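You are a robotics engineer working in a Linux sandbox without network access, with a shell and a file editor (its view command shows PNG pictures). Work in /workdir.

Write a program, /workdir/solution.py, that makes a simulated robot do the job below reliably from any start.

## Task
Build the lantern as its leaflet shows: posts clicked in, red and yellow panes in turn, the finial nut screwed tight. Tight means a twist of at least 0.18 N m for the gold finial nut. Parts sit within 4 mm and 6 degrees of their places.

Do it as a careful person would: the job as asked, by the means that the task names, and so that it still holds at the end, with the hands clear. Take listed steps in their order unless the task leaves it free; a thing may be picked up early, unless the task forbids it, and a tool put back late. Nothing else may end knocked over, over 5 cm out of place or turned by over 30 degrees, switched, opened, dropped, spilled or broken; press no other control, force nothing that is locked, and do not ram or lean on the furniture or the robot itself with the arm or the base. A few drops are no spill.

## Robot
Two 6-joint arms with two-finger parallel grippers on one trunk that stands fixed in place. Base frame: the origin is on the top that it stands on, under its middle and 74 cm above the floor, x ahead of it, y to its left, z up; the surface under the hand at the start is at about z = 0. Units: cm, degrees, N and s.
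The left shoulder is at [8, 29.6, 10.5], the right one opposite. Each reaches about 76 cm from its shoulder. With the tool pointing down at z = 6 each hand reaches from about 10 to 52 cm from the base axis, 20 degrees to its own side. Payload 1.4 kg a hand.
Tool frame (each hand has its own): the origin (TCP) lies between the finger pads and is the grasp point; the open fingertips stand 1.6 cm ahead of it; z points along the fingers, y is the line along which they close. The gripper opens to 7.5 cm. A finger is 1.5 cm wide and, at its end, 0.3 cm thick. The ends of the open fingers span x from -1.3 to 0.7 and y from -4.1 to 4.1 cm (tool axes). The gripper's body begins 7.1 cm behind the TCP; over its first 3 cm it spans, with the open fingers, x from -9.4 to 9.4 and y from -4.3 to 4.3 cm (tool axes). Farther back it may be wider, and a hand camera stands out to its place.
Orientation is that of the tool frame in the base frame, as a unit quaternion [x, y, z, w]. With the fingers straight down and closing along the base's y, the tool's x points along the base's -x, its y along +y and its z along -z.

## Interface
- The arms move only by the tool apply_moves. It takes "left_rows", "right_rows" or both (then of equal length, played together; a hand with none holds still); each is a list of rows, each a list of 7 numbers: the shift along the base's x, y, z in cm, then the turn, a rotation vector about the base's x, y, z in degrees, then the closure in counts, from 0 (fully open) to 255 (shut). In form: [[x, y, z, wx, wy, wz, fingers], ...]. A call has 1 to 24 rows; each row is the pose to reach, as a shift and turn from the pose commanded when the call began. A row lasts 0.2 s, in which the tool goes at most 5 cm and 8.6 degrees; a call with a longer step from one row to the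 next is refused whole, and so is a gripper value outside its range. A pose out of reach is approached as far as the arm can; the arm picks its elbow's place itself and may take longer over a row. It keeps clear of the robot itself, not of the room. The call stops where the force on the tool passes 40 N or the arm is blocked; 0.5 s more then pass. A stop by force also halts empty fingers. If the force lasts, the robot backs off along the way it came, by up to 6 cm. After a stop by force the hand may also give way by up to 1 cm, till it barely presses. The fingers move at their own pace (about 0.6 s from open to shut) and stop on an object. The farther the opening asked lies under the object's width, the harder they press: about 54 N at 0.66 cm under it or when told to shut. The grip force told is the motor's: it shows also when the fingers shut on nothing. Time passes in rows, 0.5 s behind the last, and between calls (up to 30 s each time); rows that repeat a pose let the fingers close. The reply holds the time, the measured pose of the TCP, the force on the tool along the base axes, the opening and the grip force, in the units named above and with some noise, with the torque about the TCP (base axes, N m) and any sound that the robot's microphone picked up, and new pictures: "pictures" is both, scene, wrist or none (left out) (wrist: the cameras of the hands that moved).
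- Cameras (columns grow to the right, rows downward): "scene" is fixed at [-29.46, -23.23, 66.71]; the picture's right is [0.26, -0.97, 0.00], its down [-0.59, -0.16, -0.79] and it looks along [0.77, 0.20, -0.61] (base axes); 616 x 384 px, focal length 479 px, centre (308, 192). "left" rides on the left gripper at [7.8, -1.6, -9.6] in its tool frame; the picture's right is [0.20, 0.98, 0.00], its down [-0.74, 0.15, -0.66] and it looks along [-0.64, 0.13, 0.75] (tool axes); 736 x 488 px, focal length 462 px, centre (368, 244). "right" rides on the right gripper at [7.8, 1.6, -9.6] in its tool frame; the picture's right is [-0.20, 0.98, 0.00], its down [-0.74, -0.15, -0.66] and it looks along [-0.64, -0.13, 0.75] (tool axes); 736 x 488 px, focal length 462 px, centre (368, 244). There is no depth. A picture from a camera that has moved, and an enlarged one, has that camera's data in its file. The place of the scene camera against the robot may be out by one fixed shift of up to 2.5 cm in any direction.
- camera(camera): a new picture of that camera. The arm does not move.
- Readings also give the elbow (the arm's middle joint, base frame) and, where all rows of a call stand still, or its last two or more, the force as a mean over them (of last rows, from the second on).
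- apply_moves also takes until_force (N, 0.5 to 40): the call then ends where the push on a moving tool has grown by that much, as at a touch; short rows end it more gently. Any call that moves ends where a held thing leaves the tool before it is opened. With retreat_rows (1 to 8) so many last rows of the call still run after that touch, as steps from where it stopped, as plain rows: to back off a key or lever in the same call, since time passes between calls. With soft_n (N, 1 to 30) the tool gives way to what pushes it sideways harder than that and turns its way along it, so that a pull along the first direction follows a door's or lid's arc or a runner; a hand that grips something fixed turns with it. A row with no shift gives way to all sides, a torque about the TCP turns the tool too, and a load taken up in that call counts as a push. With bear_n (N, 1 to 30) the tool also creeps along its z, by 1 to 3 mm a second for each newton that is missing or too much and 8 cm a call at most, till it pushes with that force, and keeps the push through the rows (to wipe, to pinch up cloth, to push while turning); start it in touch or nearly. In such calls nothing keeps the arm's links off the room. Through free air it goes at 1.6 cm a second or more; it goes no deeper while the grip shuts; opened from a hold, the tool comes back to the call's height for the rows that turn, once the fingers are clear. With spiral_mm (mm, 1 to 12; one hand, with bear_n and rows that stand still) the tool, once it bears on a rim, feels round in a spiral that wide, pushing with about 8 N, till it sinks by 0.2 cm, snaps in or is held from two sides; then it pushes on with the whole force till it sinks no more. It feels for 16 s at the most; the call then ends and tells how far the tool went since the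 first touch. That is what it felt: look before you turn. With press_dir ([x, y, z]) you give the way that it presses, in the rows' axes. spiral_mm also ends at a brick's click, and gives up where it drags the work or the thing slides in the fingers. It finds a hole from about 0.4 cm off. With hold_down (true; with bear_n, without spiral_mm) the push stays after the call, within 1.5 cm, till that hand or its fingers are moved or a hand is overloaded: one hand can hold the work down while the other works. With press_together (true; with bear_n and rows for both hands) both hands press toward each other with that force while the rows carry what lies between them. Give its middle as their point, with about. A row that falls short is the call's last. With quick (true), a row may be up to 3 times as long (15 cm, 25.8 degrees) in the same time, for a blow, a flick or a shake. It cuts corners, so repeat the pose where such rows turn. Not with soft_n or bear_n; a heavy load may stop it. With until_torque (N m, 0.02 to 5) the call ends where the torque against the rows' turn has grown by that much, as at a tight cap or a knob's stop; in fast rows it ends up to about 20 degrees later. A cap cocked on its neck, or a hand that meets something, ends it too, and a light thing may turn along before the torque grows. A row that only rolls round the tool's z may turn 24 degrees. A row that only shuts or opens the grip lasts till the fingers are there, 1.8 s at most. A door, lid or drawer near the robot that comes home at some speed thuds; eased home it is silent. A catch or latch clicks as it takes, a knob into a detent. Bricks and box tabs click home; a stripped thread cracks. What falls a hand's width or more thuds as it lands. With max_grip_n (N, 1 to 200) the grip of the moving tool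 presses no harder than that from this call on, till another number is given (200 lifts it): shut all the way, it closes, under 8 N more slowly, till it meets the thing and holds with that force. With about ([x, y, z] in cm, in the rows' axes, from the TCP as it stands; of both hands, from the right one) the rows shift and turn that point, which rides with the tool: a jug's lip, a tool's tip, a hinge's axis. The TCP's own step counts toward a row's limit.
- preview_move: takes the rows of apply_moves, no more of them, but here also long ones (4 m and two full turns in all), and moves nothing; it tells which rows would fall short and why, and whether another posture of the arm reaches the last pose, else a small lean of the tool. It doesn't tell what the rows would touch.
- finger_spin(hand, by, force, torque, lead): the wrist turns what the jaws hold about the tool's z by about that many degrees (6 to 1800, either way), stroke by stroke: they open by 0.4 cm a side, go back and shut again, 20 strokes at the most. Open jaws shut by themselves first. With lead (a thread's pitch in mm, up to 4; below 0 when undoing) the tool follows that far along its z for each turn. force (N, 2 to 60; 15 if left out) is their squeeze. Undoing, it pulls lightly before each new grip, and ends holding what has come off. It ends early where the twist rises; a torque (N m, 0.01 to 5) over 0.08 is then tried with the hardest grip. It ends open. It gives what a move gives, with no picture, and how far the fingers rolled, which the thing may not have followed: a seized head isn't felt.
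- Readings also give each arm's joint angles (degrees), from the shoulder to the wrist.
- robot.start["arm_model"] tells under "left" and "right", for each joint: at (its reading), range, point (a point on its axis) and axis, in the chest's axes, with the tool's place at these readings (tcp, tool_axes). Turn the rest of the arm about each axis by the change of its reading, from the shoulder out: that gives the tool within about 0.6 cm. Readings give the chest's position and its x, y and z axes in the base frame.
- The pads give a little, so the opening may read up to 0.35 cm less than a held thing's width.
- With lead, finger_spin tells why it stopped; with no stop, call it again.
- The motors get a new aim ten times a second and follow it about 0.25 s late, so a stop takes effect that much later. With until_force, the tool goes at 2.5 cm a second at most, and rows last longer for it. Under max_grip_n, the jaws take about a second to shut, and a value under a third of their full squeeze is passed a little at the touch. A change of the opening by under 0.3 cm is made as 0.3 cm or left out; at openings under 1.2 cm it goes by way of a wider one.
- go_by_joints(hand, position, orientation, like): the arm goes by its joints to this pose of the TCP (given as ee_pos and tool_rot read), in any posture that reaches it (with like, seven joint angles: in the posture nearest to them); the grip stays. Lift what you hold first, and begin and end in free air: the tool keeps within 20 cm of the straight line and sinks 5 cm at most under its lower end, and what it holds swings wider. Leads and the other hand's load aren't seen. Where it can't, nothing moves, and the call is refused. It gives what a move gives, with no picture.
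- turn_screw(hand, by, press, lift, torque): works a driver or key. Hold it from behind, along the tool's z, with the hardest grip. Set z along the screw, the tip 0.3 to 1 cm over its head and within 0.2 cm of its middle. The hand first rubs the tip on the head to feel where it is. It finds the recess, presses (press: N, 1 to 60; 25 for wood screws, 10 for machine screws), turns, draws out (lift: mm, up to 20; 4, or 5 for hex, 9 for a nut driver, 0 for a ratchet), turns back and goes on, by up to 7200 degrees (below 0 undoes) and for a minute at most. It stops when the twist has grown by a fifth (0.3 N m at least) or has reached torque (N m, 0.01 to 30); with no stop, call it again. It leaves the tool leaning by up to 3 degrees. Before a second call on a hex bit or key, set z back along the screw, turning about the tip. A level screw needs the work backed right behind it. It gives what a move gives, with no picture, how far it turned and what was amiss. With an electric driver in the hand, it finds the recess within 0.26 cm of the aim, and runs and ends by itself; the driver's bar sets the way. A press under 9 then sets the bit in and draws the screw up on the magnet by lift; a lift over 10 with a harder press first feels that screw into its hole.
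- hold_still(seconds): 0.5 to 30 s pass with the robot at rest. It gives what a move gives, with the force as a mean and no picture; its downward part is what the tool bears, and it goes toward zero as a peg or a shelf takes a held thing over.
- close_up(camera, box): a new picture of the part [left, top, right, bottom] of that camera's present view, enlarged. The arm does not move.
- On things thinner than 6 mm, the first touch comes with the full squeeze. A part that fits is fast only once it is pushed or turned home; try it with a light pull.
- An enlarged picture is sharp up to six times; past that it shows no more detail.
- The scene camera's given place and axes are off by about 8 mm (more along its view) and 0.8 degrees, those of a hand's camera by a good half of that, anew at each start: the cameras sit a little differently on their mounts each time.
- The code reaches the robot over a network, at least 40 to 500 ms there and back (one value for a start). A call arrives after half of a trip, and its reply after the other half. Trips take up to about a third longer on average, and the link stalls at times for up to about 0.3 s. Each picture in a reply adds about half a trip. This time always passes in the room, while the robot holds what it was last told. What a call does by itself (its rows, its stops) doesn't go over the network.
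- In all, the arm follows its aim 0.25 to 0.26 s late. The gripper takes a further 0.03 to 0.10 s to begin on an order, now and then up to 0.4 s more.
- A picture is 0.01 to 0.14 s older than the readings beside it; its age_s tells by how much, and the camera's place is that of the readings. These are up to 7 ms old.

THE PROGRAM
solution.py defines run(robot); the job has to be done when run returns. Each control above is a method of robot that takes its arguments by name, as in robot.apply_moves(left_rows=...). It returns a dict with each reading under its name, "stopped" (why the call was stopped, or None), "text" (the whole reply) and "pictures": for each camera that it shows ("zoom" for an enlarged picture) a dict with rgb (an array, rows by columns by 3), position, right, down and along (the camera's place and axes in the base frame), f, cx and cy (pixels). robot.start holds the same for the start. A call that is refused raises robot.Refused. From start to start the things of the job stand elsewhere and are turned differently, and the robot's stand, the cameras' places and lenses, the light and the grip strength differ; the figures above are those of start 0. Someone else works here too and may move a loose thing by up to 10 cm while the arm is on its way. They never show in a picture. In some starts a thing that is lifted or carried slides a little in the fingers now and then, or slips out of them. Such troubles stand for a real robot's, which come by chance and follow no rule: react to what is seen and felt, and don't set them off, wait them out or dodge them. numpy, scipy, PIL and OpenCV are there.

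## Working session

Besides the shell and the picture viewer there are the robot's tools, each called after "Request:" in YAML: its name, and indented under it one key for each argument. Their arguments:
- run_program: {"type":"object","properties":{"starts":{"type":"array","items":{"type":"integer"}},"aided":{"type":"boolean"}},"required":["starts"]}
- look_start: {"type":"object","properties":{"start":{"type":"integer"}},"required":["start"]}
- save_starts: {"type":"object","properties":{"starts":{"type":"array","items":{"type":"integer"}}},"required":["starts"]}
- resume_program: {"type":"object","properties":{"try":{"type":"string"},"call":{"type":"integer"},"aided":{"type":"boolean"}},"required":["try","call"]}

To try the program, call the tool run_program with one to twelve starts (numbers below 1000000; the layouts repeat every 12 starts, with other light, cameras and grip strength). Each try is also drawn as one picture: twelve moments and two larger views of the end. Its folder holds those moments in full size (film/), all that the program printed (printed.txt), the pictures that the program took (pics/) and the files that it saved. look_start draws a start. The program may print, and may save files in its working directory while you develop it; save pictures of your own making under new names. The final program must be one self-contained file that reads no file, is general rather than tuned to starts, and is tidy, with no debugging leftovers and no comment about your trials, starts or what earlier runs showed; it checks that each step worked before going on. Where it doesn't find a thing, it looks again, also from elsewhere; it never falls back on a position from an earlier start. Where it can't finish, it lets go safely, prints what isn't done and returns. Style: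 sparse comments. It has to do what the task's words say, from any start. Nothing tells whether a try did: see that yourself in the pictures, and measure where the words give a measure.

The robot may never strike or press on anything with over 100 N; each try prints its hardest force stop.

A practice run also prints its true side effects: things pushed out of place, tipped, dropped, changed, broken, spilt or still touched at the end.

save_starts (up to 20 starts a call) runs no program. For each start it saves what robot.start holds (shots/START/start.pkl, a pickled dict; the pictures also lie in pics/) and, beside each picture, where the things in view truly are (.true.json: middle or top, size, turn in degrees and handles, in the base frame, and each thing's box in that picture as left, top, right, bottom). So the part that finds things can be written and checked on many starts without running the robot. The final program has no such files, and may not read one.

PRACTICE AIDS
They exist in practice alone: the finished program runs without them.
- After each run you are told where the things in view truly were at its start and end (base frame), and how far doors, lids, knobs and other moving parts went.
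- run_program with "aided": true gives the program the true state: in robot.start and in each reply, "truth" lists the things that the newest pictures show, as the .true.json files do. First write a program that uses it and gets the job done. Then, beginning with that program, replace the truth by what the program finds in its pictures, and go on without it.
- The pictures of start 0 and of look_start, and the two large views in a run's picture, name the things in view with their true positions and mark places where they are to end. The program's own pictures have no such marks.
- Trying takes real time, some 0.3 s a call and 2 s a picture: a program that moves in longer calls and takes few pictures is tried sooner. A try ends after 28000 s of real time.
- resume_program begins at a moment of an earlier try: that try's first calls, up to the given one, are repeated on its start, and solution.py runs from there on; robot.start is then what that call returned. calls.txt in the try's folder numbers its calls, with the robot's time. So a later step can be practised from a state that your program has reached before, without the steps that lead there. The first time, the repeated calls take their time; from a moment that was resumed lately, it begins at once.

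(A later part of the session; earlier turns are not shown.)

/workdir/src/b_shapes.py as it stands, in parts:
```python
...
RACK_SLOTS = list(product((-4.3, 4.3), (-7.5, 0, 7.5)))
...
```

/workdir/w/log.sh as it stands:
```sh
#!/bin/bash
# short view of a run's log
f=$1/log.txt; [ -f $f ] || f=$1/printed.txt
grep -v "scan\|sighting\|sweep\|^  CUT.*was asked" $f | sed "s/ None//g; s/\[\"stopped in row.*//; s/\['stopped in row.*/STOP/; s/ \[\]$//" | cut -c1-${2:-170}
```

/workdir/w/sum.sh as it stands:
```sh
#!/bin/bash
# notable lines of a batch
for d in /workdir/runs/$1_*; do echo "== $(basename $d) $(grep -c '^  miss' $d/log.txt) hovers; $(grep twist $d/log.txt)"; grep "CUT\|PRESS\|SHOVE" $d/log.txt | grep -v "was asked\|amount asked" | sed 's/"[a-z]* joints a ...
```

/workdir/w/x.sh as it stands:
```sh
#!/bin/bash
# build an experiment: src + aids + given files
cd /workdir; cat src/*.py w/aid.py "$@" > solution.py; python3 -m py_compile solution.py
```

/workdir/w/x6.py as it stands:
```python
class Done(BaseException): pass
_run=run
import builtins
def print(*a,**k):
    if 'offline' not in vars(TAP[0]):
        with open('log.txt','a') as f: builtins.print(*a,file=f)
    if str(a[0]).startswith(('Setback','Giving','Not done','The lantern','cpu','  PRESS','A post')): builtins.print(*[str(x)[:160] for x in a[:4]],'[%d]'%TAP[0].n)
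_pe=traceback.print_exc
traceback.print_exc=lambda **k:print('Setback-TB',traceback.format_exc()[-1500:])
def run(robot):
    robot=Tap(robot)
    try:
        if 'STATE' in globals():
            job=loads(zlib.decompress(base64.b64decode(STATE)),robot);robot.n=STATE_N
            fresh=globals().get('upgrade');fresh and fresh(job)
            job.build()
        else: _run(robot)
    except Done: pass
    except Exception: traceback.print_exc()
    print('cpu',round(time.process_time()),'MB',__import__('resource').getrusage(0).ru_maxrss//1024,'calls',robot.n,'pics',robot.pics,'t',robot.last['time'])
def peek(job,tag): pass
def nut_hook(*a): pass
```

```bash
cd /workdir; grep -l "v%\|/v0\|v\*\|/v{" w/t*.py | tail -5; grep -n "pane rack" src/*.py; grep -h "scan pane rack\|review pane rack" runs/057_*/log.txt runs/056_*/log.txt | head -50
```

```text
w/t27.py
w/t28.py
w/t29.py
w/t30.py
src/b_shapes.py:72:    "pane rack": [Piece(rounded(16, 19, 0.4, 0.17, 2), "white")]
src/d_arm.py:11:    "post rack": [(6, 9.5, 0, 2, 0)], "pane rack": [(8, 9.5, 0, 2, 0)],
src/d_arm.py:13:BIG = ("base", "roof", "post rack", "pane rack")
src/e_find.py:84:    "pane rack": Pattern([("white", border(7.3, 8.8, 2), True), ("white", border(9.3, 10.8, 2), False),
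src/e_plan.py:70:        return not self.part and (part.kind == self.kind or part.kind == "yellow" and self.holder.kind == "pane rack")
src/f_survey.py:284:        room.lost = [Node(kind, np.eye(4)) for kind in ("pane rack", "post rack", "roof", "ring", "nut")]
  scan pane rack [ 42.5 -31.    0. ] [0.96]
  review pane rack 0.98 [0.3 0.1] [1.]
  scan pane rack [ 44.5 -31.5   0. ] [0.95]
  review pane rack 0.95 [0.3 0.3] [1.]
  scan pane rack [ 45.  -31.5   0. ] [0.93]
  review pane rack 0.92 [0.1 0.1] [1.  1.  0.9 0.8 1. ]
  review pane rack 0.9 [0.2 0.4] [1.]
  review pane rack 0.92 [0.2 0.4] [0.9]
  scan pane rack [ 37.  -37.5   0. ] [0.95]
  review pane rack 0.96 [0.  0.1] [1.  1.  0.9 0.9 1.  0.9 1. ]
  review pane rack 0.97 [0.1 0.2] [1.]
  scan pane rack [ 34.  -36.5   0. ] [0.95]
  review pane rack 0.97 [0. 0.] [1.]
  scan pane rack [ 42.5 -31.    0. ] [0.95]
  review pane rack 0.97 [0.2 0.2] [1.]
  scan pane rack [ 45.  -31.5   0. ] [0.93]
  review pane rack 0.89 [0.4 0.4] [1.]
  review pane rack 0.92 [0.5 0.2] [0.9 0.9 0.9 1.  0.9]
  review pane rack 0.95 [0.1 0.1] [1.  1.  1.  0.9 1. ]
  review pane rack 0.9 [0.7 0.4] [0.9]
  scan pane rack [56.   2.5  0. ] [0.93]
  review pane rack 0.91 [0.1 0.1] [0.9]
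  scan pane rack [58.5  4.5  0. ] [0.94]
  review pane rack 0.96 [0.1 0.3] [1.]
  scan pane rack [ 36.  -36.5   0. ] [0.9]
  review pane rack 0.96 [0.4 0.3] [1.]
  review pane rack 0.97 [0.1 0.1] [1.]
  review pane rack 0.92 [0.2 0.1] [0.9]
  scan pane rack [ 33. -33.   0.] [0.94]
  review pane rack 0.95 [0.3 0.1] [1.  0.9 1.  0.9 1.  1.  0.9]
  review pane rack 0.96 [0.3 0.5] [1.]
  review pane rack 0.9 [0.4 0.2] [0.9]
  scan pane rack [ 42.5 -30.5   0. ] [0.95]
  review pane rack 0.95 [0.1 0.1] [1.]
  scan pane rack [ 37.  -37.5   0. ] [0.93]
  review pane rack 0.96 [0.2 0.1] [1.  1.  0.9 1.  1. ]
  review pane rack 0.95 [0.2 0.2] [1.  1.  1.  1.  0.9]
  review pane rack 0.94 [0.2 0.1] [0.9 1.  1.  1. ]
  review pane rack 0.94 [0.1 0. ] [1.  0.9 1.  0.9]
  review pane rack 0.95 [0.3 0.1] [1. 1. 1. 1.]
  review pane rack 0.93 [0.3 0.3] [0.9 1.  1.  1.  0.8]
  review pane rack 0.93 [0.1 1.1] [0.9 1.  1.  0.9 0.9]
  review pane rack 0.94 [0.  0.1] [0.9 1.  0.9 1.  1. ]
  review pane rack 0.95 [0.1 0.1] [1.  0.9 0.9 1.  1. ]
  review pane rack 0.95 [0.2 0. ] [1.  0.9 1.  0.9 1. ]
  review pane rack 0.92 [0.2 0.2] [1. 1. 1.]
  scan pane rack [ 35.5 -37.    0. ] [0.94]
  review pane rack 0.98 [0.2 0.1] [1.]
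  review pane rack 0.97 [0.2 0.1] [1.]
```

```bash
cd /workdir
w/x.sh w/x6.py
```

```text
(no output)
```

Request:
run_program:
  starts: [358,368,369,370,371,372,373,374]

```text
start 358: the program ran to its end; ended at 1518 s after 978 calls; force stops 0; side effects: none; picture: runs/058_start358/film.png
truly, at the start (base frame, cm): lantern base middle [22.9, -9.8, 7.2], turned 79.0 degrees; red lantern pane middle [36.2, -27.3, 5.1], turned -96.0 degrees; yellow lantern pane middle [35.3, -35.9, 5.1], turned -96.0 degrees; red lantern pane middle [42.8, -36.7, 5.1], turned -96.0 degrees; yellow lantern pane middle [43.7, -28.1, 5.1], turned -96.0 degrees; red lantern pane middle [51.1, -28.9, 5.1], turned -96.0 degrees; yellow lantern pane middle [50.2, -37.4, 5.1], turned -96.0 degrees; ring light middle [57.2, 16.0, 2.2], turned 59.0 degrees; lantern roof middle [51.4, -9.0, 1.9], turned -85.0 degrees; lantern post middle [23.6, 24.0, 5.3], turned -115.0 degrees; lantern post middle [20.6, 17.6, 5.3], turned -115.0 degrees; lantern post middle [29.9, 21.0, 5.3], turned -115.0 degrees; lantern post middle [27.0, 14.7, 5.3], turned -115.0 degrees; lantern post middle [36.3, 18.1, 5.3], turned -115.0 degrees; lantern post middle [33.4, 11.7, 5.3], turned -115.0 degrees; gold finial nut middle [36.0, -7.7, 1.3], turned 101.0 degrees
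truly, at the end (base frame, cm): lantern base middle [23.0, -9.8, 7.2], turned 78.0 degrees; red lantern pane middle [16.9, -8.6, 5.7], turned -102.0 degrees; yellow lantern pane middle [21.0, -3.9, 5.7], turned -162.0 degrees; yellow lantern pane middle [29.1, -11.1, 5.7], turned -102.0 degrees; lantern roof middle [23.1, -9.9, 11.6], turned -41.0 degrees; lantern post middle [24.5, -2.7, 5.9], turned -145.0 degrees; lantern post middle [16.2, -12.1, 5.9], turned -152.0 degrees; lantern post middle [29.8, -7.5, 5.9], turned -136.0 degrees; lantern post middle [17.6, -5.0, 5.9], turned 169.0 degrees; gold finial nut middle [23.0, -9.8, 15.3], turned -95.0 degrees; fork carton middle [31.0, 34.4, 2.8], turned -90.0 degrees; short gold divider middle [31.0, 38.4, 1.8], turned 0.0 degrees; post holder middle [28.5, 17.9, 1.0], turned -115.0 degrees; divider holder middle [38.5, 37.7, 0.7], turned -90.0 degrees; long gold divider middle [38.5, 41.9, 1.8], turned 0.0 degrees; pane holder middle [43.2, -32.4, 1.0], turned -96.0 degrees
Setback: the base is not seen where it was [771]
Setback: the base is not seen where it was [798]
The lantern is built. [978]
cpu 142 MB 253 [978]

start 368: the program ran to its end; ended at 1323 s after 799 calls; force stops 0; side effects: none; picture: runs/058_start368/film.png
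truly, at the start (base frame, cm): lantern base middle [16.1, -10.5, 7.2], turned 90.0 degrees; red lantern pane middle [21.6, -29.4, 5.1], turned -82.0 degrees; yellow lantern pane middle [22.8, -37.9, 5.1], turned -82.0 degrees; red lantern pane middle [30.2, -36.9, 5.1], turned -82.0 degrees; yellow lantern pane middle [29.0, -28.4, 5.1], turned -82.0 degrees; red lantern pane middle [36.5, -27.3, 5.1], turned -82.0 degrees; yellow lantern pane middle [37.6, -35.9, 5.1], turned -82.0 degrees; ring light middle [9.9, 3.2, 2.2], turned -1.0 degrees; lantern roof middle [40.5, -5.7, 1.9], turned 174.0 degrees; lantern post middle [26.1, 22.0, 5.3], turned -78.0 degrees; lantern post middle [33.0, 23.4, 5.3], turned -78.0 degrees; lantern post middle [34.4, 16.6, 5.3], turned -78.0 degrees; lantern post middle [39.8, 24.9, 5.3], turned -78.0 degrees; lantern post middle [41.3, 18.1, 5.3], turned -78.0 degrees; gold finial nut middle [49.0, 12.4, 1.3], turned -16.0 degrees; short gold divider middle [36.0, 34.9, 1.8], turned 0.0 degrees
truly, at the end (base frame, cm): lantern base middle [16.2, -10.1, 7.2], turned 90.0 degrees; lantern roof middle [16.3, -10.1, 11.6], turned -150.0 degrees; gold finial nut middle [16.2, -10.1, 15.3], turned -78.0 degrees; fork carton middle [21.0, 34.4, 2.8], turned -90.0 degrees; pane holder middle [29.6, -32.6, 1.0], turned -82.0 degrees; short gold divider middle [21.0, 38.4, 1.8], turned 0.0 degrees; short gold divider middle [36.0, 34.9, 1.8], turned 0.0 degrees; divider holder middle [28.5, 37.7, 0.7], turned -90.0 degrees; long gold divider middle [28.5, 41.9, 1.8], turned 0.0 degrees; short gold divider middle [36.0, 38.4, 1.8], turned 0.0 degrees; post holder middle [33.7, 20.0, 1.0], turned -78.0 degrees
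The lantern is built. [799]
cpu 142 MB 243 [799]

start 369: the program ran to its end; ended at 1395 s after 853 calls; force stops 0; side effects: none; picture: runs/058_start369/film.png
truly, at the start (base frame, cm): lantern base middle [20.9, -9.4, 7.2], turned -140.0 degrees; red lantern pane middle [23.7, -27.6, 5.1], turned -95.0 degrees; yellow lantern pane middle [23.0, -36.2, 5.1], turned -95.0 degrees; red lantern pane middle [30.5, -36.8, 5.1], turned -95.0 degrees; yellow lantern pane middle [31.2, -28.2, 5.1], turned -95.0 degrees; red lantern pane middle [38.6, -28.8, 5.1], turned -95.0 degrees; yellow lantern pane middle [37.9, -37.4, 5.1], turned -95.0 degrees; ring light middle [14.3, 9.7, 2.2], turned -109.0 degrees; lantern roof middle [46.7, -11.1, 1.9], turned -95.0 degrees; lantern post middle [26.5, 18.5, 5.3], turned -104.0 degrees; lantern post middle [33.3, 16.8, 5.3], turned -104.0 degrees; lantern post middle [41.8, 22.0, 5.3], turned -104.0 degrees; lantern post middle [40.1, 15.2, 5.3], turned -104.0 degrees; gold finial nut middle [51.4, 4.1, 1.3], turned -100.0 degrees; short gold divider middle [41.0, 34.9, 1.8], turned 0.0 degrees; short gold divider middle [41.0, 38.4, 1.8], turned 0.0 degrees
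truly, at the end (base frame, cm): lantern base middle [20.8, -8.9, 7.2], turned -142.0 degrees; red lantern pane middle [24.5, -13.6, 5.7], turned -142.0 degrees; yellow lantern pane middle [16.9, -4.0, 5.7], turned 38.0 degrees; red lantern pane middle [14.6, -9.8, 5.7], turned 98.0 degrees; lantern roof middle [20.8, -8.9, 11.6], turned -83.0 degrees; lantern post middle [14.1, -6.2, 5.9], turned 175.0 degrees; lantern post middle [15.1, -13.3, 5.9], turned -168.0 degrees; lantern post middle [27.4, -11.5, 5.9], turned -163.0 degrees; lantern post middle [21.8, -16.0, 5.9], turned -150.0 degrees; gold finial nut middle [20.8, -8.9, 15.3], turned -16.0 degrees; fork carton middle [26.0, 34.4, 2.8], turned -90.0 degrees; pane holder middle [30.8, -32.5, 1.0], turned -95.0 degrees; short gold divider middle [26.0, 38.4, 1.8], turned 0.0 degrees; post holder middle [34.2, 20.2, 1.0], turned -104.0 degrees; divider holder middle [33.5, 37.7, 0.7], turned -90.0 degrees; long gold divider middle [33.5, 41.9, 1.8], turned 0.0 degrees
Setback: the nut slipped out of the fingers [595]
The lantern is built. [853]
cpu 152 MB 248 [853]

start 370: the program ran to its end; ended at 1476 s after 1060 calls; force stops 0; side effects: none; picture: runs/058_start370/film.png
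truly, at the start (base frame, cm): lantern base middle [22.9, -9.8, 7.2], turned 79.0 degrees; red lantern pane middle [36.2, -27.3, 5.1], turned -96.0 degrees; yellow lantern pane middle [35.3, -35.9, 5.1], turned -96.0 degrees; red lantern pane middle [42.8, -36.7, 5.1], turned -96.0 degrees; yellow lantern pane middle [43.7, -28.1, 5.1], turned -96.0 degrees; red lantern pane middle [51.1, -28.9, 5.1], turned -96.0 degrees; yellow lantern pane middle [50.2, -37.4, 5.1], turned -96.0 degrees; ring light middle [57.2, 16.0, 2.2], turned 59.0 degrees; lantern roof middle [51.4, -9.0, 1.9], turned -85.0 degrees; lantern post middle [23.6, 24.0, 5.3], turned -115.0 degrees; lantern post middle [20.6, 17.6, 5.3], turned -115.0 degrees; lantern post middle [29.9, 21.0, 5.3], turned -115.0 degrees; lantern post middle [27.0, 14.7, 5.3], turned -115.0 degrees; lantern post middle [36.3, 18.1, 5.3], turned -115.0 degrees; lantern post middle [33.4, 11.7, 5.3], turned -115.0 degrees; gold finial nut middle [36.0, -7.7, 1.3], turned 101.0 degrees
truly, at the end (base frame, cm): lantern base middle [23.3, -9.3, 7.2], turned 75.0 degrees; red lantern pane middle [17.2, -7.6, 5.7], turned -105.0 degrees; yellow lantern pane middle [21.6, -3.3, 5.7], turned 15.0 degrees; lantern roof middle [23.3, -9.3, 11.6], turned -45.0 degrees; lantern post middle [25.1, -2.3, 5.9], turned -146.0 degrees; lantern post middle [18.1, -4.2, 5.9], turned 165.0 degrees; lantern post middle [16.3, -11.2, 5.9], turned -165.0 degrees; gold finial nut middle [23.3, -9.3, 15.3], turned -159.0 degrees; fork carton middle [31.0, 34.4, 2.8], turned -90.0 degrees; short gold divider middle [31.0, 38.4, 1.8], turned 0.0 degrees; post holder middle [28.5, 17.9, 1.0], turned -115.0 degrees; divider holder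 middle [38.5, 37.7, 0.7], turned -90.0 degrees; long gold divider middle [38.5, 41.9, 1.8], turned 0.0 degrees; pane holder middle [43.2, -32.4, 1.0], turned -96.0 degrees; short gold divider middle [46.0, 34.9, 1.8], turned 0.0 degrees; short gold divider middle [46.0, 38.4, 1.8], turned 0.0 degrees
Setback: the nut is not seen where it was [871]
The lantern is built. [1060]
cpu 136 MB 266 [1060]

start 371: the program ran to its end; ended at 1458 s after 870 calls; force stops 0; side effects: none; picture: runs/058_start371/film.png
truly, at the start (base frame, cm): lantern base middle [36.0, -7.0, 7.2], turned -14.0 degrees; red lantern pane middle [52.5, -5.3, 5.1], turned -3.0 degrees; yellow lantern pane middle [61.1, -5.8, 5.1], turned -3.0 degrees; red lantern pane middle [61.5, 1.7, 5.1], turned -3.0 degrees; yellow lantern pane middle [52.9, 2.2, 5.1], turned -3.0 degrees; red lantern pane middle [53.4, 9.7, 5.1], turned -3.0 degrees; yellow lantern pane middle [61.9, 9.2, 5.1], turned -3.0 degrees; ring light middle [3.1, 14.7, 2.2], turned 36.0 degrees; lantern roof middle [34.2, 16.7, 1.9], turned -1.0 degrees; lantern post middle [13.0, 0.5, 5.3], turned 4.0 degrees; lantern post middle [20.0, 0.9, 5.3], turned 4.0 degrees; lantern post middle [12.5, 7.5, 5.3], turned 4.0 degrees; lantern post middle [19.5, 7.9, 5.3], turned 4.0 degrees; lantern post middle [12.0, 14.5, 5.3], turned 4.0 degrees; lantern post middle [19.0, 14.9, 5.3], turned 4.0 degrees; gold finial nut middle [16.2, -10.0, 1.3], turned 152.0 degrees
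truly, at the end (base frame, cm): lantern base middle [35.6, -7.0, 7.2], turned -15.0 degrees; lantern roof middle [35.7, -7.0, 11.6], turned -15.0 degrees; gold finial nut middle [35.6, -7.0, 15.3], turned 106.0 degrees; lantern leaflet middle [36.0, 37.1, 13.3], turned 0.0 degrees; post holder middle [16.0, 7.7, 1.0], turned 4.0 degrees
The lantern is built. [870]
cpu 101 MB 266 [870]

start 372: the program ran to its end; ended at 1193 s after 870 calls; force stops 0; side effects: none; picture: runs/058_start372/film.png
truly, at the start (base frame, cm): lantern base middle [36.1, -14.3, 7.2], turned 63.0 degrees; red lantern pane middle [54.3, -3.2, 5.1], turned 3.0 degrees; yellow lantern pane middle [62.9, -2.8, 5.1], turned 3.0 degrees; red lantern pane middle [62.5, 4.7, 5.1], turned 3.0 degrees; yellow lantern pane middle [53.9, 4.2, 5.1], turned 3.0 degrees; red lantern pane middle [53.6, 11.7, 5.1], turned 3.0 degrees; yellow lantern pane middle [62.2, 12.2, 5.1], turned 3.0 degrees; ring light middle [19.6, 14.4, 2.2], turned -33.0 degrees; lantern roof middle [35.4, 17.9, 1.9], turned 0.0 degrees; lantern post middle [10.4, -12.5, 5.3], turned 1.0 degrees; lantern post middle [17.4, -12.4, 5.3], turned 1.0 degrees; lantern post middle [10.3, -5.5, 5.3], turned 1.0 degrees; lantern post middle [17.3, -5.4, 5.3], turned 1.0 degrees; lantern post middle [10.2, 1.5, 5.3], turned 1.0 degrees; lantern post middle [17.2, 1.6, 5.3], turned 1.0 degrees; gold finial nut middle [33.0, 5.2, 1.3], turned -111.0 degrees
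truly, at the end (base frame, cm): lantern base middle [35.7, -14.3, 7.2], turned 61.0 degrees; yellow lantern pane middle [30.3, -17.6, 5.7], turned -58.0 degrees; red lantern pane middle [30.2, -11.3, 5.7], turned -119.0 degrees; lantern roof middle [35.7, -14.3, 11.6], turned -58.0 degrees; lantern post middle [28.5, -14.5, 5.9], turned 1.0 degrees; lantern post middle [32.2, -20.6, 5.9], turned -29.0 degrees; lantern post middle [31.9, -8.2, 5.9], turned -10.0 degrees; gold finial nut middle [35.7, -14.3, 15.3], turned 168.0 degrees; lantern leaflet middle [36.0, 37.1, 13.3], turned 0.0 degrees; post holder middle [13.8, -5.5, 1.0], turned 1.0 degrees
The lantern is built. [870]
cpu 95 MB 261 [870]

start 373: the program ran to its end; ended at 1392 s after 922 calls; force stops 0; side effects: none; picture: runs/058_start373/film.png
truly, at the start (base frame, cm): lantern base middle [19.8, -12.8, 7.2], turned 66.0 degrees; red lantern pane middle [28.9, -31.3, 5.1], turned -103.0 degrees; yellow lantern pane middle [26.9, -39.6, 5.1], turned -103.0 degrees; red lantern pane middle [34.2, -41.4, 5.1], turned -103.0 degrees; yellow lantern pane middle [36.2, -33.0, 5.1], turned -103.0 degrees; red lantern pane middle [43.5, -34.7, 5.1], turned -103.0 degrees; yellow lantern pane middle [41.5, -43.1, 5.1], turned -103.0 degrees; ring light middle [44.8, 6.5, 2.2], turned -24.0 degrees; lantern roof middle [47.3, -14.6, 1.9], turned -97.0 degrees; lantern post middle [18.2, 20.0, 5.3], turned -82.0 degrees; lantern post middle [19.2, 13.1, 5.3], turned -82.0 degrees; lantern post middle [25.1, 21.0, 5.3], turned -82.0 degrees; lantern post middle [26.1, 14.0, 5.3], turned -82.0 degrees; lantern post middle [33.0, 15.0, 5.3], turned -82.0 degrees; gold finial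 nut middle [14.4, 3.2, 1.3], turned 147.0 degrees; short gold divider middle [41.0, 29.9, 1.8], turned 0.0 degrees
truly, at the end (base frame, cm): lantern base middle [19.8, -12.6, 7.2], turned 66.0 degrees; red lantern pane middle [14.2, -10.1, 5.7], turned -114.0 degrees; yellow lantern pane middle [25.3, -15.0, 5.7], turned 66.0 degrees; red lantern pane middle [20.5, -18.8, 5.7], turned 6.0 degrees; yellow lantern pane middle [19.2, -6.4, 5.7], turned -174.0 degrees; lantern roof middle [19.8, -12.5, 11.6], turned -53.0 degrees; lantern post middle [27.0, -11.8, 5.9], turned -105.0 degrees; lantern post middle [22.8, -6.0, 5.9], turned -102.0 degrees; lantern post middle [12.7, -13.3, 5.9], turned 167.0 degrees; lantern post middle [15.6, -6.8, 5.9], turned -154.0 degrees; gold finial nut middle [19.8, -12.6, 15.3], turned 91.0 degrees; fork carton middle [26.0, 29.4, 2.8], turned -90.0 degrees; short gold divider middle [26.0, 33.4, 1.8], turned 0.0 degrees; long gold divider middle [33.5, 36.9, 1.8], turned 0.0 degrees; divider holder middle [33.5, 32.7, 0.7], turned -90.0 degrees; pane holder middle [35.2, -37.2, 1.0], turned -103.0 degrees
Setback: the ring is not seen where it was [55]
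The lantern is built. [922]
cpu 94 MB 248 [922]

start 374: the program ran to its end; ended at 1548 s after 822 calls; force stops 0; side effects: none; picture: runs/058_start374/film.png
truly, at the start (base frame, cm): lantern base middle [20.2, -7.9, 7.2], turned -54.0 degrees; red lantern pane middle [25.9, -26.9, 5.1], turned -97.0 degrees; yellow lantern pane middle [24.8, -35.5, 5.1], turned -97.0 degrees; red lantern pane middle [32.3, -36.4, 5.1], turned -97.0 degrees; yellow lantern pane middle [33.3, -27.8, 5.1], turned -97.0 degrees; red lantern pane middle [40.8, -28.7, 5.1], turned -97.0 degrees; yellow lantern pane middle [39.7, -37.3, 5.1], turned -97.0 degrees; ring light middle [19.0, 13.1, 2.2], turned 45.0 degrees; lantern roof middle [42.7, -7.0, 1.9], turned -86.0 degrees; lantern post middle [29.5, 26.8, 5.3], turned -100.0 degrees; lantern post middle [28.3, 19.9, 5.3], turned -100.0 degrees; lantern post middle [36.4, 25.6, 5.3], turned -100.0 degrees; lantern post middle [35.2, 18.7, 5.3], turned -100.0 degrees; lantern post middle [43.3, 24.4, 5.3], turned -100.0 degrees; lantern post middle [42.1, 17.5, 5.3], turned -100.0 degrees; gold finial nut middle [4.4, 12.1, 1.3], turned -74.0 degrees
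truly, at the end (base frame, cm): lantern base middle [19.9, -8.4, 7.2], turned -54.0 degrees; lantern roof middle [20.0, -8.3, 11.6], turned -55.0 degrees; gold finial nut middle [19.9, -8.4, 15.3], turned 47.0 degrees; fork carton middle [21.0, 34.4, 2.8], turned -90.0 degrees; pane holder middle [32.8, -32.1, 1.0], turned -97.0 degrees; short gold divider middle [21.0, 38.4, 1.8], turned 0.0 degrees; short gold divider middle [36.0, 34.9, 1.8], turned 0.0 degrees; divider holder middle [28.5, 37.7, 0.7], turned -90.0 degrees; long gold divider middle [28.5, 41.9, 1.8], turned 0.0 degrees; short gold divider middle [36.0, 38.4, 1.8], turned 0.0 degrees; post holder middle [35.8, 22.1, 1.0], turned -100.0 degrees
Setback: the nut lies otherwise than planned [618]
The lantern is built. [822]
cpu 138 MB 250 [822]
```

```bash
cd /workdir; w/sum.sh 058 | cut -c1-200 | head -60; grep -h "scan pane rack\|review pane rack" runs/058_*/log.txt | head -40; for d in runs/058_start*; do echo $d $(grep -h "creep 0.7\|CHECKPOINT" $d/log.txt | awk '/CHECK/{if(n)printf "%d ",n;n=0;next}{n++}END{print ""}'); done
```

```text
== 058_start358 21 hovers; The nut's twist is 0.31 N m.
== 058_start368 17 hovers; The nut's twist is 0.32 N m.
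== 058_start369 18 hovers; The nut's twist is 0.30 N m.
  CUT right 593 q [ 33.  51.  54.  43.  19. -22.] tcp [51.83  6.26  5.01] F [-1.4 -0.9  0. ] ['stopped in row 5 (right hand): the held thing left the tool; the commanded pose is now the measured one']
SHOVE nut left [54.08  9.72  1.91] [-11.03  -6.15   0.  ]
== 058_start370 30 hovers; The nut's twist is 0.35 N m.
  CUT right 824 q [ 47. -15. 116.  57.   2.  -5.] tcp [23.85 -9.48 14.13] F [0.6 0.1 0.4] ['the right tool went since the first touch: [-0.06, 0.11, -2.52]', 'stopped in row 2 (right hand): it sank an
== 058_start371 19 hovers; The nut's twist is 0.34 N m.
== 058_start372 22 hovers; The nut's twist is 0.31 N m.
  CUT right 673 q [ 31.  -7. 112.  41. -14.  21.] tcp [ 36.24 -14.24  14.17] F [1.4 1.3 3.5] ['the right tool went since the first touch: [0.09, 0.16, -2.49]', 'stopped in row 2 (right hand): it sank 
== 058_start373 20 hovers; The nut's twist is 0.35 N m.
  CUT right 694 q [ 49. -27. 123.  57.   4. -12.] tcp [ 19.92 -12.5   14.14] F [-1.5 -1.7  0.8] ['the right tool went since the first touch: [0.17, -0.12, -3.59]', 'stopped in row 2 (right hand): it s
== 058_start374 16 hovers; The nut's twist is 0.50 N m.
  scan pane rack [ 45.  -31.5   0. ] [0.95]
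  review pane rack 0.91 [0.6 0.7] [0.9]
  review pane rack 0.98 [0.5 0.2] [1.]
  review pane rack 0.97 [0.4 0.2] [1.]
  scan pane rack [ 30. -33.   0.] [0.87]
  review pane rack 0.98 [0.2 0.3] [1.]
  scan pane rack [ 33. -31.   0.] [0.85]
  review pane rack 0.98 [0.1 0.5] [1.]
  review pane rack 0.99 [0.1 0.2] [1.]
  review pane rack 0.98 [0.2 0.1] [1.]
  scan pane rack [ 45.  -31.5   0. ] [0.93]
  review pane rack 0.97 [0.2 0. ] [1.]
  review pane rack 0.96 [0.1 0.2] [1.]
  scan pane rack [56.5  2.   0. ] [0.93]
  review pane rack 0.98 [0.2 0.1] [1.]
  scan pane rack [58.5  4.5  0. ] [0.96]
  review pane rack 0.97 [0.2 0.3] [1.]
  scan pane rack [ 36.  -36.5   0. ] [0.89]
  review pane rack 0.93 [0.1 0.2] [0.9 1.  1.  0.9 1.  0.9 1. ]
  review pane rack 0.93 [0.3 0.1] [0.9]
  scan pane rack [ 32.5 -33.    0. ] [0.88]
  review pane rack 0.97 [0.1 0.3] [1.]
  review pane rack 0.98 [0.2 0.2] [1.]
runs/058_start358 1 1 1 1 1 1 1 1 2 1
runs/058_start368 1 1 1 1 1 1 1
runs/058_start369 1 1 1 1 1 1 1
runs/058_start370 1 3 1 1 1 1 4 1 2 1 1
runs/058_start371 1 1 1 1 2 1 1 1
runs/058_start372 1 1 1 1 2 4 1
runs/058_start373 1 1 1 1 1 1 1 1
runs/058_start374 1 1 1 1 1 1 1
```

View /workdir/runs/058_start358/film.png

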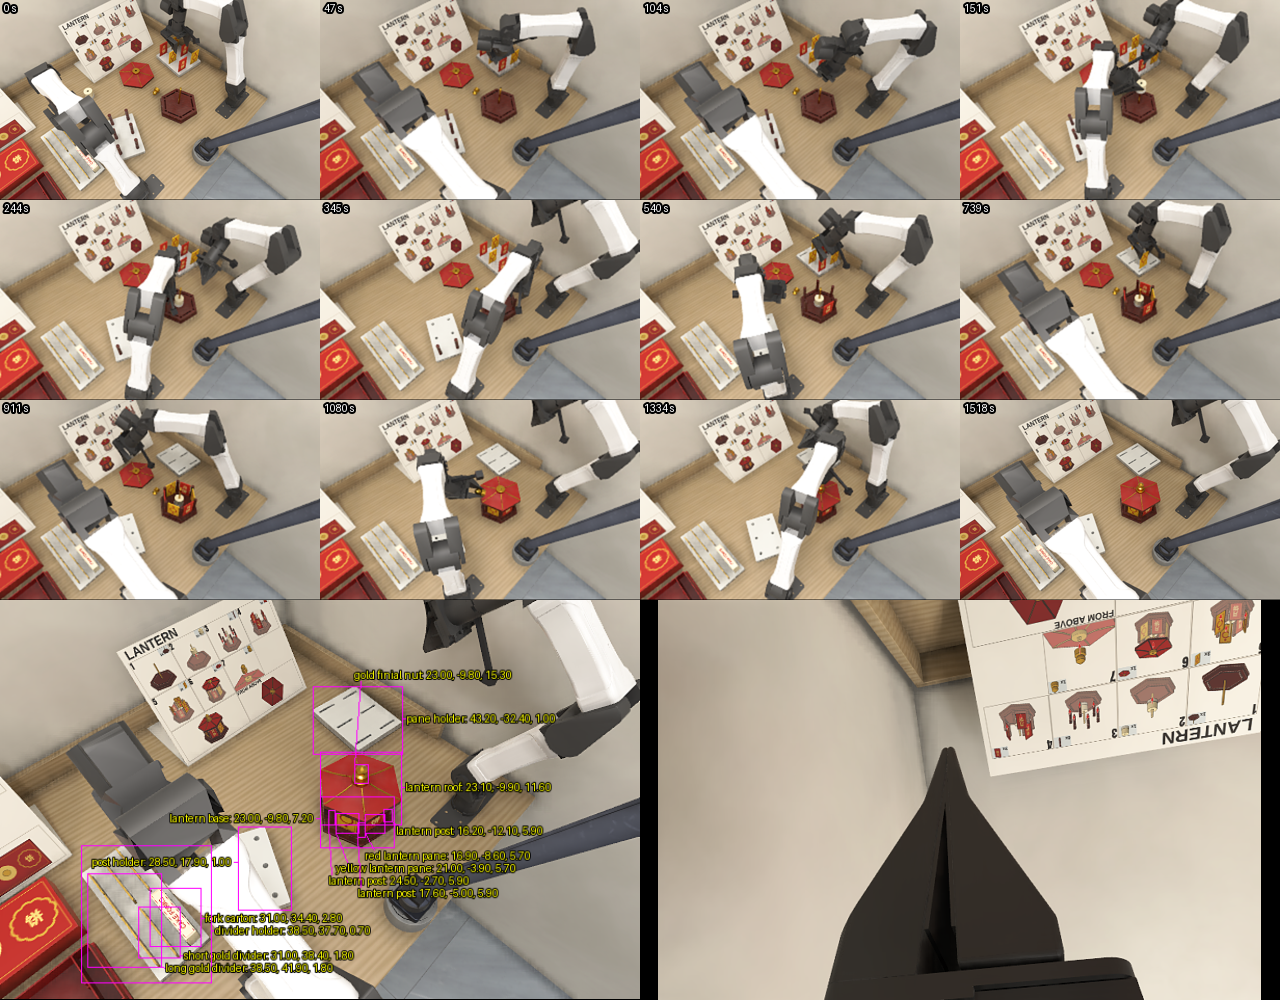

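```bash
cd /workdir; w/log.sh runs/058_start358 210 | grep -n "Setback" -B14 -A3 | cut -c1-230 | head -70
```

```text
283-  [741] fix nut: 0.77:91 all 0.77:91 palm(1.8,0.0) nut(0.5,0.4)
284-  [746] closed left lag [ 0.4  0.1 -2.1] F [ 4.3 -2.8  0.4] tq [0.04 0.07 0.04] w 2.54
285-  [750] lower -0.1 at [ 0.02 -0.04 -0.19] left lag [-0.8 -1.6  2.8] F [-2.   3.   0.7] tq [-0.05  0.04  0.02] w 2.54
286-CHECKPOINT 752 t=1034
287-NUT  [24.2 -9.5 14. ] 9.0 left lean 25.0 25.0
288-  [756] fix nut: 0.99:89 all 0.99:89 palm(7.6,0.5) nut(3.3,0.8)
289-  [759] fix nut: 0.98:103 all 0.98:103 palm(0.8,0.1) nut(0.5,0.1)
290-  [762] touch [ 0.02 -0.02 -0.07] left lag [-1.1 -0.5  0.7] F [0.1 0.6 2.3] tq [-0.03  0.05  0.02] w 4.75
291-  [763] touch [ 0.06  0.01 -0.13] left lag [-0.5 -0.4  1.6] F [-4.8  2.   0.8] tq [-0.01 -0.05  0.02] w 4.75
292-  [764] touch [ 0.03 -0.02 -0.14] left lag [-0.2 -0.6  3. ] F [-2.3  1.7  2.7] tq [0.05 0.03 0.03] w 4.75
293-  [765] touch [ 0.04  0.05 -0.19] left lag [ 0.2 -0.2  4.1] F [ 1.7 -0.8  9.3] tq [0.24 0.05 0.06] w 4.75
294-  [766] closed left lag [ 0.9 -0.1  4.1] F [ 1.4 -1.1  7.7] tq [0.15 0.11 0.  ] w 2.69
295-  watch 154 12.4 [[ 44. -18.  34.]] [ -2.   7.  91.  82.  42. 111.]
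296-  [771] fix base: 0.00:0/0.86:65 all 0.87:229 | 1.00:4/0.92:25 all 0.55:74 palm(0.7,0.2) palm(2.7,0.4) nut(1.7,1.7) base(0.3,0.0)
297:Setback: the base is not seen where it was
298-  review base 0.84 [0.  0.2] [0.7 0.9]
299-  review pane rack 0.91 [0.6 0.7] [0.9]
300-  review post rack 0.93 [0.3 0.3] [1.]
301-CHECKPOINT 793 t=1112
302-  watch 142 11.5 [[ 26. -32.  14.]] [ -8.  -0. 110.  82.  60. -84.]
303-  [798] fix base: 0.00:0/0.92:62 all 0.87:226 | 0.55:6/0.72:27 all 0.41:148 palm(1.6,0.2) palm(1.1,0.4) nut(3.4,3.2) base(0.1,0.0)
304:Setback: the base is not seen where it was
305-  review base 0.84 [0.1 0.1] [0.9 0.9]
306-  review pane rack 0.98 [0.5 0.2] [1.]
307-  review post rack 0.87 [0.2 0.2] [0.9]
```

```bash
cd /workdir; w/log.sh runs/058_start370 210 | grep -n "Setback" -B10 -A12 | cut -c1-230 | head -40; w/log.sh runs/058_start374 210 | grep -n "Setback" -B8 -A8 | cut -c1-230 | head -40
```

```text
314-  [845] lower -0.1 at [0.   0.08 0.06] right lag [-1.3 -0.2  4.9] F [-4.5 -1.8  1.5] tq [ 0.02  0.   -0.01] w 2.66
315-CHECKPOINT 847 t=1073
316-NUT DETOUR [48. 10.  0.] 6.6 left lean 39.0 34.0
317-  [853] fix nut: 0.71:79 all 0.71:79 palm(7.8,0.3) nut(3.1,1.9)
318-  [856] fix nut: 0.75:91 all 0.75:91 palm(2.3,0.0) nut(0.9,2.5)
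319-  [861] closed left lag [-0.9  1.  -0.4] F [-1.5  1.7  0.4] tq [-0.02  0.01  0.02] w 2.55
320-  [865] lower -0.1 at [ 0.01  0.1  -0.24] left lag [-0.9 -2.1  2.4] F [ 0.6 -0.1  0.7] tq [0.01 0.04 0.06] w 2.55
321-CHECKPOINT 867 t=1110
322-NUT  [24.3 -9.3 14. ] 8.8 left lean 25.0 25.0
323-  [871] fix nut: 0.09:92 all 0.09:92 palm(4.9,0.1) nut(2.8,0.8)
324:Setback: the nut is not seen where it was
325-  review base 0.82 [0.2 0.5] [0.7 0.9]
326-  review pane rack 0.97 [0.2 0. ] [1.]
327-  review post rack 0.85 [0.3 0.2] [0.9]
328-  review nut 0.0 [0. 0.] [0.]
329-  seat nut [24.09 -9.29 13.98] 0.1423550609196096
330-FOUND nut [54.2  8.1 -0. ] tilt 0 head 139
331-CHECKPOINT 894 t=1171
332-NUT  [24.1 -9.3 14. ] 9.4 left lean 35.0 35.0
333-  [898] fix nut: 0.94:96 all 0.94:96 palm(6.3,0.7) nut(2.1,1.2)
334-  [901] fix nut: 0.96:107 all 0.96:107 palm(0.9,0.1) nut(0.6,0.6)
335-  [905] touch [ 0.   -0.   -0.09] left lag [0.3 2.2 1.9] F [ 1.2 -1.3  4.1] tq [0.01 0.12 0.01] w 4.6
336-  [906] touch [-0.    0.02 -0.13] left lag [0.3 2.3 3. ] F [ 0.6 -0.3  3.9] tq [ 0.    0.11 -0.01] w 4.6
229-  [598] glance nut: 0.93:19 all 0.93:19 palm(3.4,0.2) nut(3.3,2.2)
230-  [600] fix nut: 0.96:88 all 0.96:88 palm(4.8,0.1) nut(2.0,1.2)
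231-  [603] fix nut: 0.93:92 all 0.93:92 palm(0.2,0.0) nut(0.2,0.2)
232-  [605] closed left lag [-2.4  0.9  0.3] F [ 0.   0.4 -1.1] tq [-0.04  0.07 -0.01] w 2.55
233-  [610] lower -0.1 at [ 0.06  0.05 -0.16] left lag [0.2 1.  2.2] F [-0.4  0.1  1.6] tq [0.03 0.01 0.  ] w 2.55
234-CHECKPOINT 612 t=1072
235-NUT DETOUR [32.  8.  0.] 6.8 right lean 39.0 34.0
236-  [618] fix nut: 0.72:86 all 0.72:86 palm(0.9,0.4) nut(0.9,19.3)
237:Setback: the nut lies otherwise than planned
238-  review base 0.87 [0.2 0. ] [0.8 0.9]
239-  review pane rack 0.97 [0.1 0.3] [1.]
240-  review post rack 0.45 [0.7 0.2] [0.5]
241-  review nut 0.8 [0.2 0.9] [0.9]
242-FOUND post rack [36.3 23.4 -0. ] tilt 0 head 59
243-CHECKPOINT 640 t=1147
244-NUT DETOUR [36.  6.  0.] 6.6 right lean 35.0 39.0
245-  [643] glance nut: 0.90:76 all 0.90:76 palm(3.1,0.7) nut(3.1,0.9)
```

```bash
cd /workdir; cat w/t76.py; cat w/t78.py | head -30;  w/log.sh runs/058_start358 210 | sed -n 305,330p | cut -c1-200
```

```text
import sys
sys.path.insert(0,'w')
exec(open('w/lib.py').read())
run=sys.argv[1];tiles=[]
for n in map(int,sys.argv[2:]):
    fit,_=loadfit(run,n);fit.refine([0.5,0.25,0.15])
    v=fit.looks[1][0];rack=[t for t in fit.looks[1][1] if t.kind=='pane rack'][0];held=[t for t in fit.looks[1][1] if t.parent is not None and t.parent.kind=='palm'][0]
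    slots=[pose((x,y,2)) for x in(-4.3,4.3) for y in(-7.5,0,7.5)]
    S=min(slots,key=lambda T:norm((rack.world()@T)[:3,3]-held.place))
    loc=inv(rack.world()@S)@held.world();print(n,loc[:3,3].round(2),deg(logm(loc[:3,:3])).round(1))
    r=np.array([(-2.64,-.255,0),(2.64,-.255,0),(2.64,.255,0),(-2.64,.255,0)]);f=np.array([(-2.53,-.195,0),(2.53,-.195,0),(2.53,.195,0),(-2.53,.195,0)])
    a=v.project(apply(rack.world()@S,r))[0];b=v.project(apply(held.world(),f))[0];c=a.mean(0).astype(int);k=7
    im=cv2.resize(np.uint8(v.rgb[c[1]-40:c[1]+40,c[0]-30:c[0]+30]),None,fx=k,fy=k,interpolation=cv2.INTER_CUBIC)
    for P,col in((a,(0,255,0)),(b,(0,255,255))): cv2.polylines(im,[np.round(((P-c+(30,40))+.5)*k-.5).astype(np.int32)],True,col,1)
    tiles.append(im)
Image.fromarray(np.hstack(tiles)).save('/tmp/m.png')
import sys
sys.path.insert(0,'w')
exec(open('w/lib.py').read())
run=sys.argv[1];tiles=[]
for n in map(int,sys.argv[2:]):
    fit,_=loadfit(run,n);fit.refine([0.5,0.25,0.15])
    v=fit.looks[1][0];base=[t for t in fit.looks[1][1] if t.kind=='base'][0];held=[t for t in fit.looks[1][1] if t.parent is not None and t.parent.kind=='palm'][0]
    slots=[pose(R=rz(a))@pose((APOTHEM,0,DECK),rz(90)) for a in range(30,360,60)]
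    S=min(slots,key=lambda T:norm((base.world()@T)[:3,3]-held.place))
    loc=inv(base.world()@S)@held.world();print(n,loc[:3,3].round(2),deg(logm(loc[:3,:3])).round(1),(apply(loc,(0,0,9))).round(2))
    r=np.array([(-2.64,-.255,0),(2.64,-.255,0),(2.64,.255,0),(-2.64,.255,0)]);f=np.array([(-2.53,s*.195,0) for s in(1,)]+[(2.53,.195,0),(2.53,.195,9.1),(-2.53,.195,9.1)])
    a=v.project(apply(base.world()@S,r))[0];b=v.project(apply(held.world(),f))[0];b2=v.project(apply(held.world(),f*(1,-1,1)))[0];c=b.mean(0).astype(int);k=5
    im=cv2.resize(np.uint8(255*(np.clip(v.rgb[c[1]-75:c[1]+75,c[0]-75:c[0]+75],0,255)/255)**.6),None,fx=k,fy=k,interpolation=cv2.INTER_CUBIC)
    for P,col in((a,(0,255,0)),(b,(0,255,255)),(b2,(0,255,255))): cv2.polylines(im,[np.round(((P-c+(75,75))+.5)*k-.5).astype(np.int32)],True,col,1)
    tiles.append(im)
Image.fromarray(np.hstack(tiles)).save('/tmp/m.png')
  review base 0.84 [0.1 0.1] [0.9 0.9]
  review pane rack 0.98 [0.5 0.2] [1.]
  review post rack 0.87 [0.2 0.2] [0.9]
CHECKPOINT 822 t=1185
  watch 156 12.6 [[ 45. -20.  33.]] [ -3.  11.  98.  68.  59. 109.]
  watch 165 12.5 [[ 45. -21.  33.]] [-4. 16. 94. 71. 64. 98.]
  [828] fix base: 0.00:0/0.81:56 all 0.82:216 | 0.86:18/0.74:15 all 0.78:246 palm(2.2,0.5) palm(1.4,0.7) nut(2.7,1.1) base(0.3,0.1)
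  [834] fix base: 0.00:0/0.68:43 all 0.83:202 | 0.84:18/0.54:11 all 0.77:233 | 1.00:8/0.49:36 all 0.64:358 palm(0.2,0.1) palm(0.1,0.1) nut(0.2,1.9) base(0.1,0.2)
  miss [0.08 1.97]
  [838] touch [0.06 0.   1.23] left lag [ 0.2 -0.2  0.6] F [-2.   4.3 -4.9] tq [-0.02 -0.06  0.  ] w 2.47
  [839] touch [-0.06  0.13  1.  ] left lag [-0.4  1.1 -0.3] F [ 1.5 -3.5  1.8] tq [ 0.07 -0.03 -0.01] w 2.47
  [840] touch [ 0.02 -0.01  0.84] left lag [-0.2  1.1 -0.4] F [ 0.9 -3.3  2. ] tq [ 0.05 -0.04  0.01] w 2.47
  [841] touch [-0.03 -0.02  0.63] left lag [-0.5  0.8 -1. ] F [ 2.2 -4.7  1.8] tq [ 0.03 -0.02 -0.04] w 2.47
  [842] touch [-0.08  0.01  0.43] left lag [-1.3  1.  -1.5] F [ 3.5 -6.8  2.7] tq [0.1  0.   0.07] w 2.47
  [843] touch [ 0.01 -0.01  0.42] left lag [-1.2  0.9 -0.1] F [ 1.  -1.6  0. ] tq [0.07 0.   0.  ] w 2.47
  [844] touch [-0.05 -0.    0.23] left lag [-1.7  0.9 -0.5] F [-0.8  3.9 -3.2] tq [-0.06 -0.02  0.  ] w 2.47
  [845] touch [-0.04  0.02  0.22] left lag [-2.1  1.1  0.9] F [ 2.  -3.7  6.7] tq [ 0.33 -0.01  0.04] w 2.47
  [846] touch [-0.01  0.02  0.18] left lag [-2.2  1.3  2. ] F [-2.1  6.1  0.1] tq [ 0.   -0.12 -0.04] w 2.47
  [847] touch [-0.01  0.04  0.16] left lag [-2.3  1.7  3.3] F [ 0.  -3.1  7.9] tq [ 0.21 -0.02 -0.03] w 2.47
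  [848] first turn -60 45 free -0.02 left lag [-1.4  0.5  1.9] F [-4.7  5.9 -3.2] tq [-0.03 -0.48  0.13] w 2.5
  [849] pull left lag [-0.8 -0.1 -3.4] F [ -4.7   6.  -11.3] tq [-0.26 -0.11 -0.02] w 2.5
  strokes -70 45 [24.16 -9.61 14.15]
  [855] turn 115 0 left lag [-3.5 -0.8  1.9] F [-5.2  3.7 -0.7] tq [-0.08 -0.36  0.1 ] w 2.5
  [860] turn 115 115 left lag [-0.9  1.4  1.7] F [-6.   7.5 -0.4] tq [-0.28 -0.47  0.07] w 2.66
  [865] turn 115 230 left lag [-2.6  0.   2. ] F [ 0.8 -5.2  7.9] tq [ 0.19 -0.07  0.04] w 2.5
  [869] turn 115 345 left lag [-1.3  1.7  1.8] F [-5.8  7.3  0. ] tq [-0.35 -0.41  0.06] w 2.69
```

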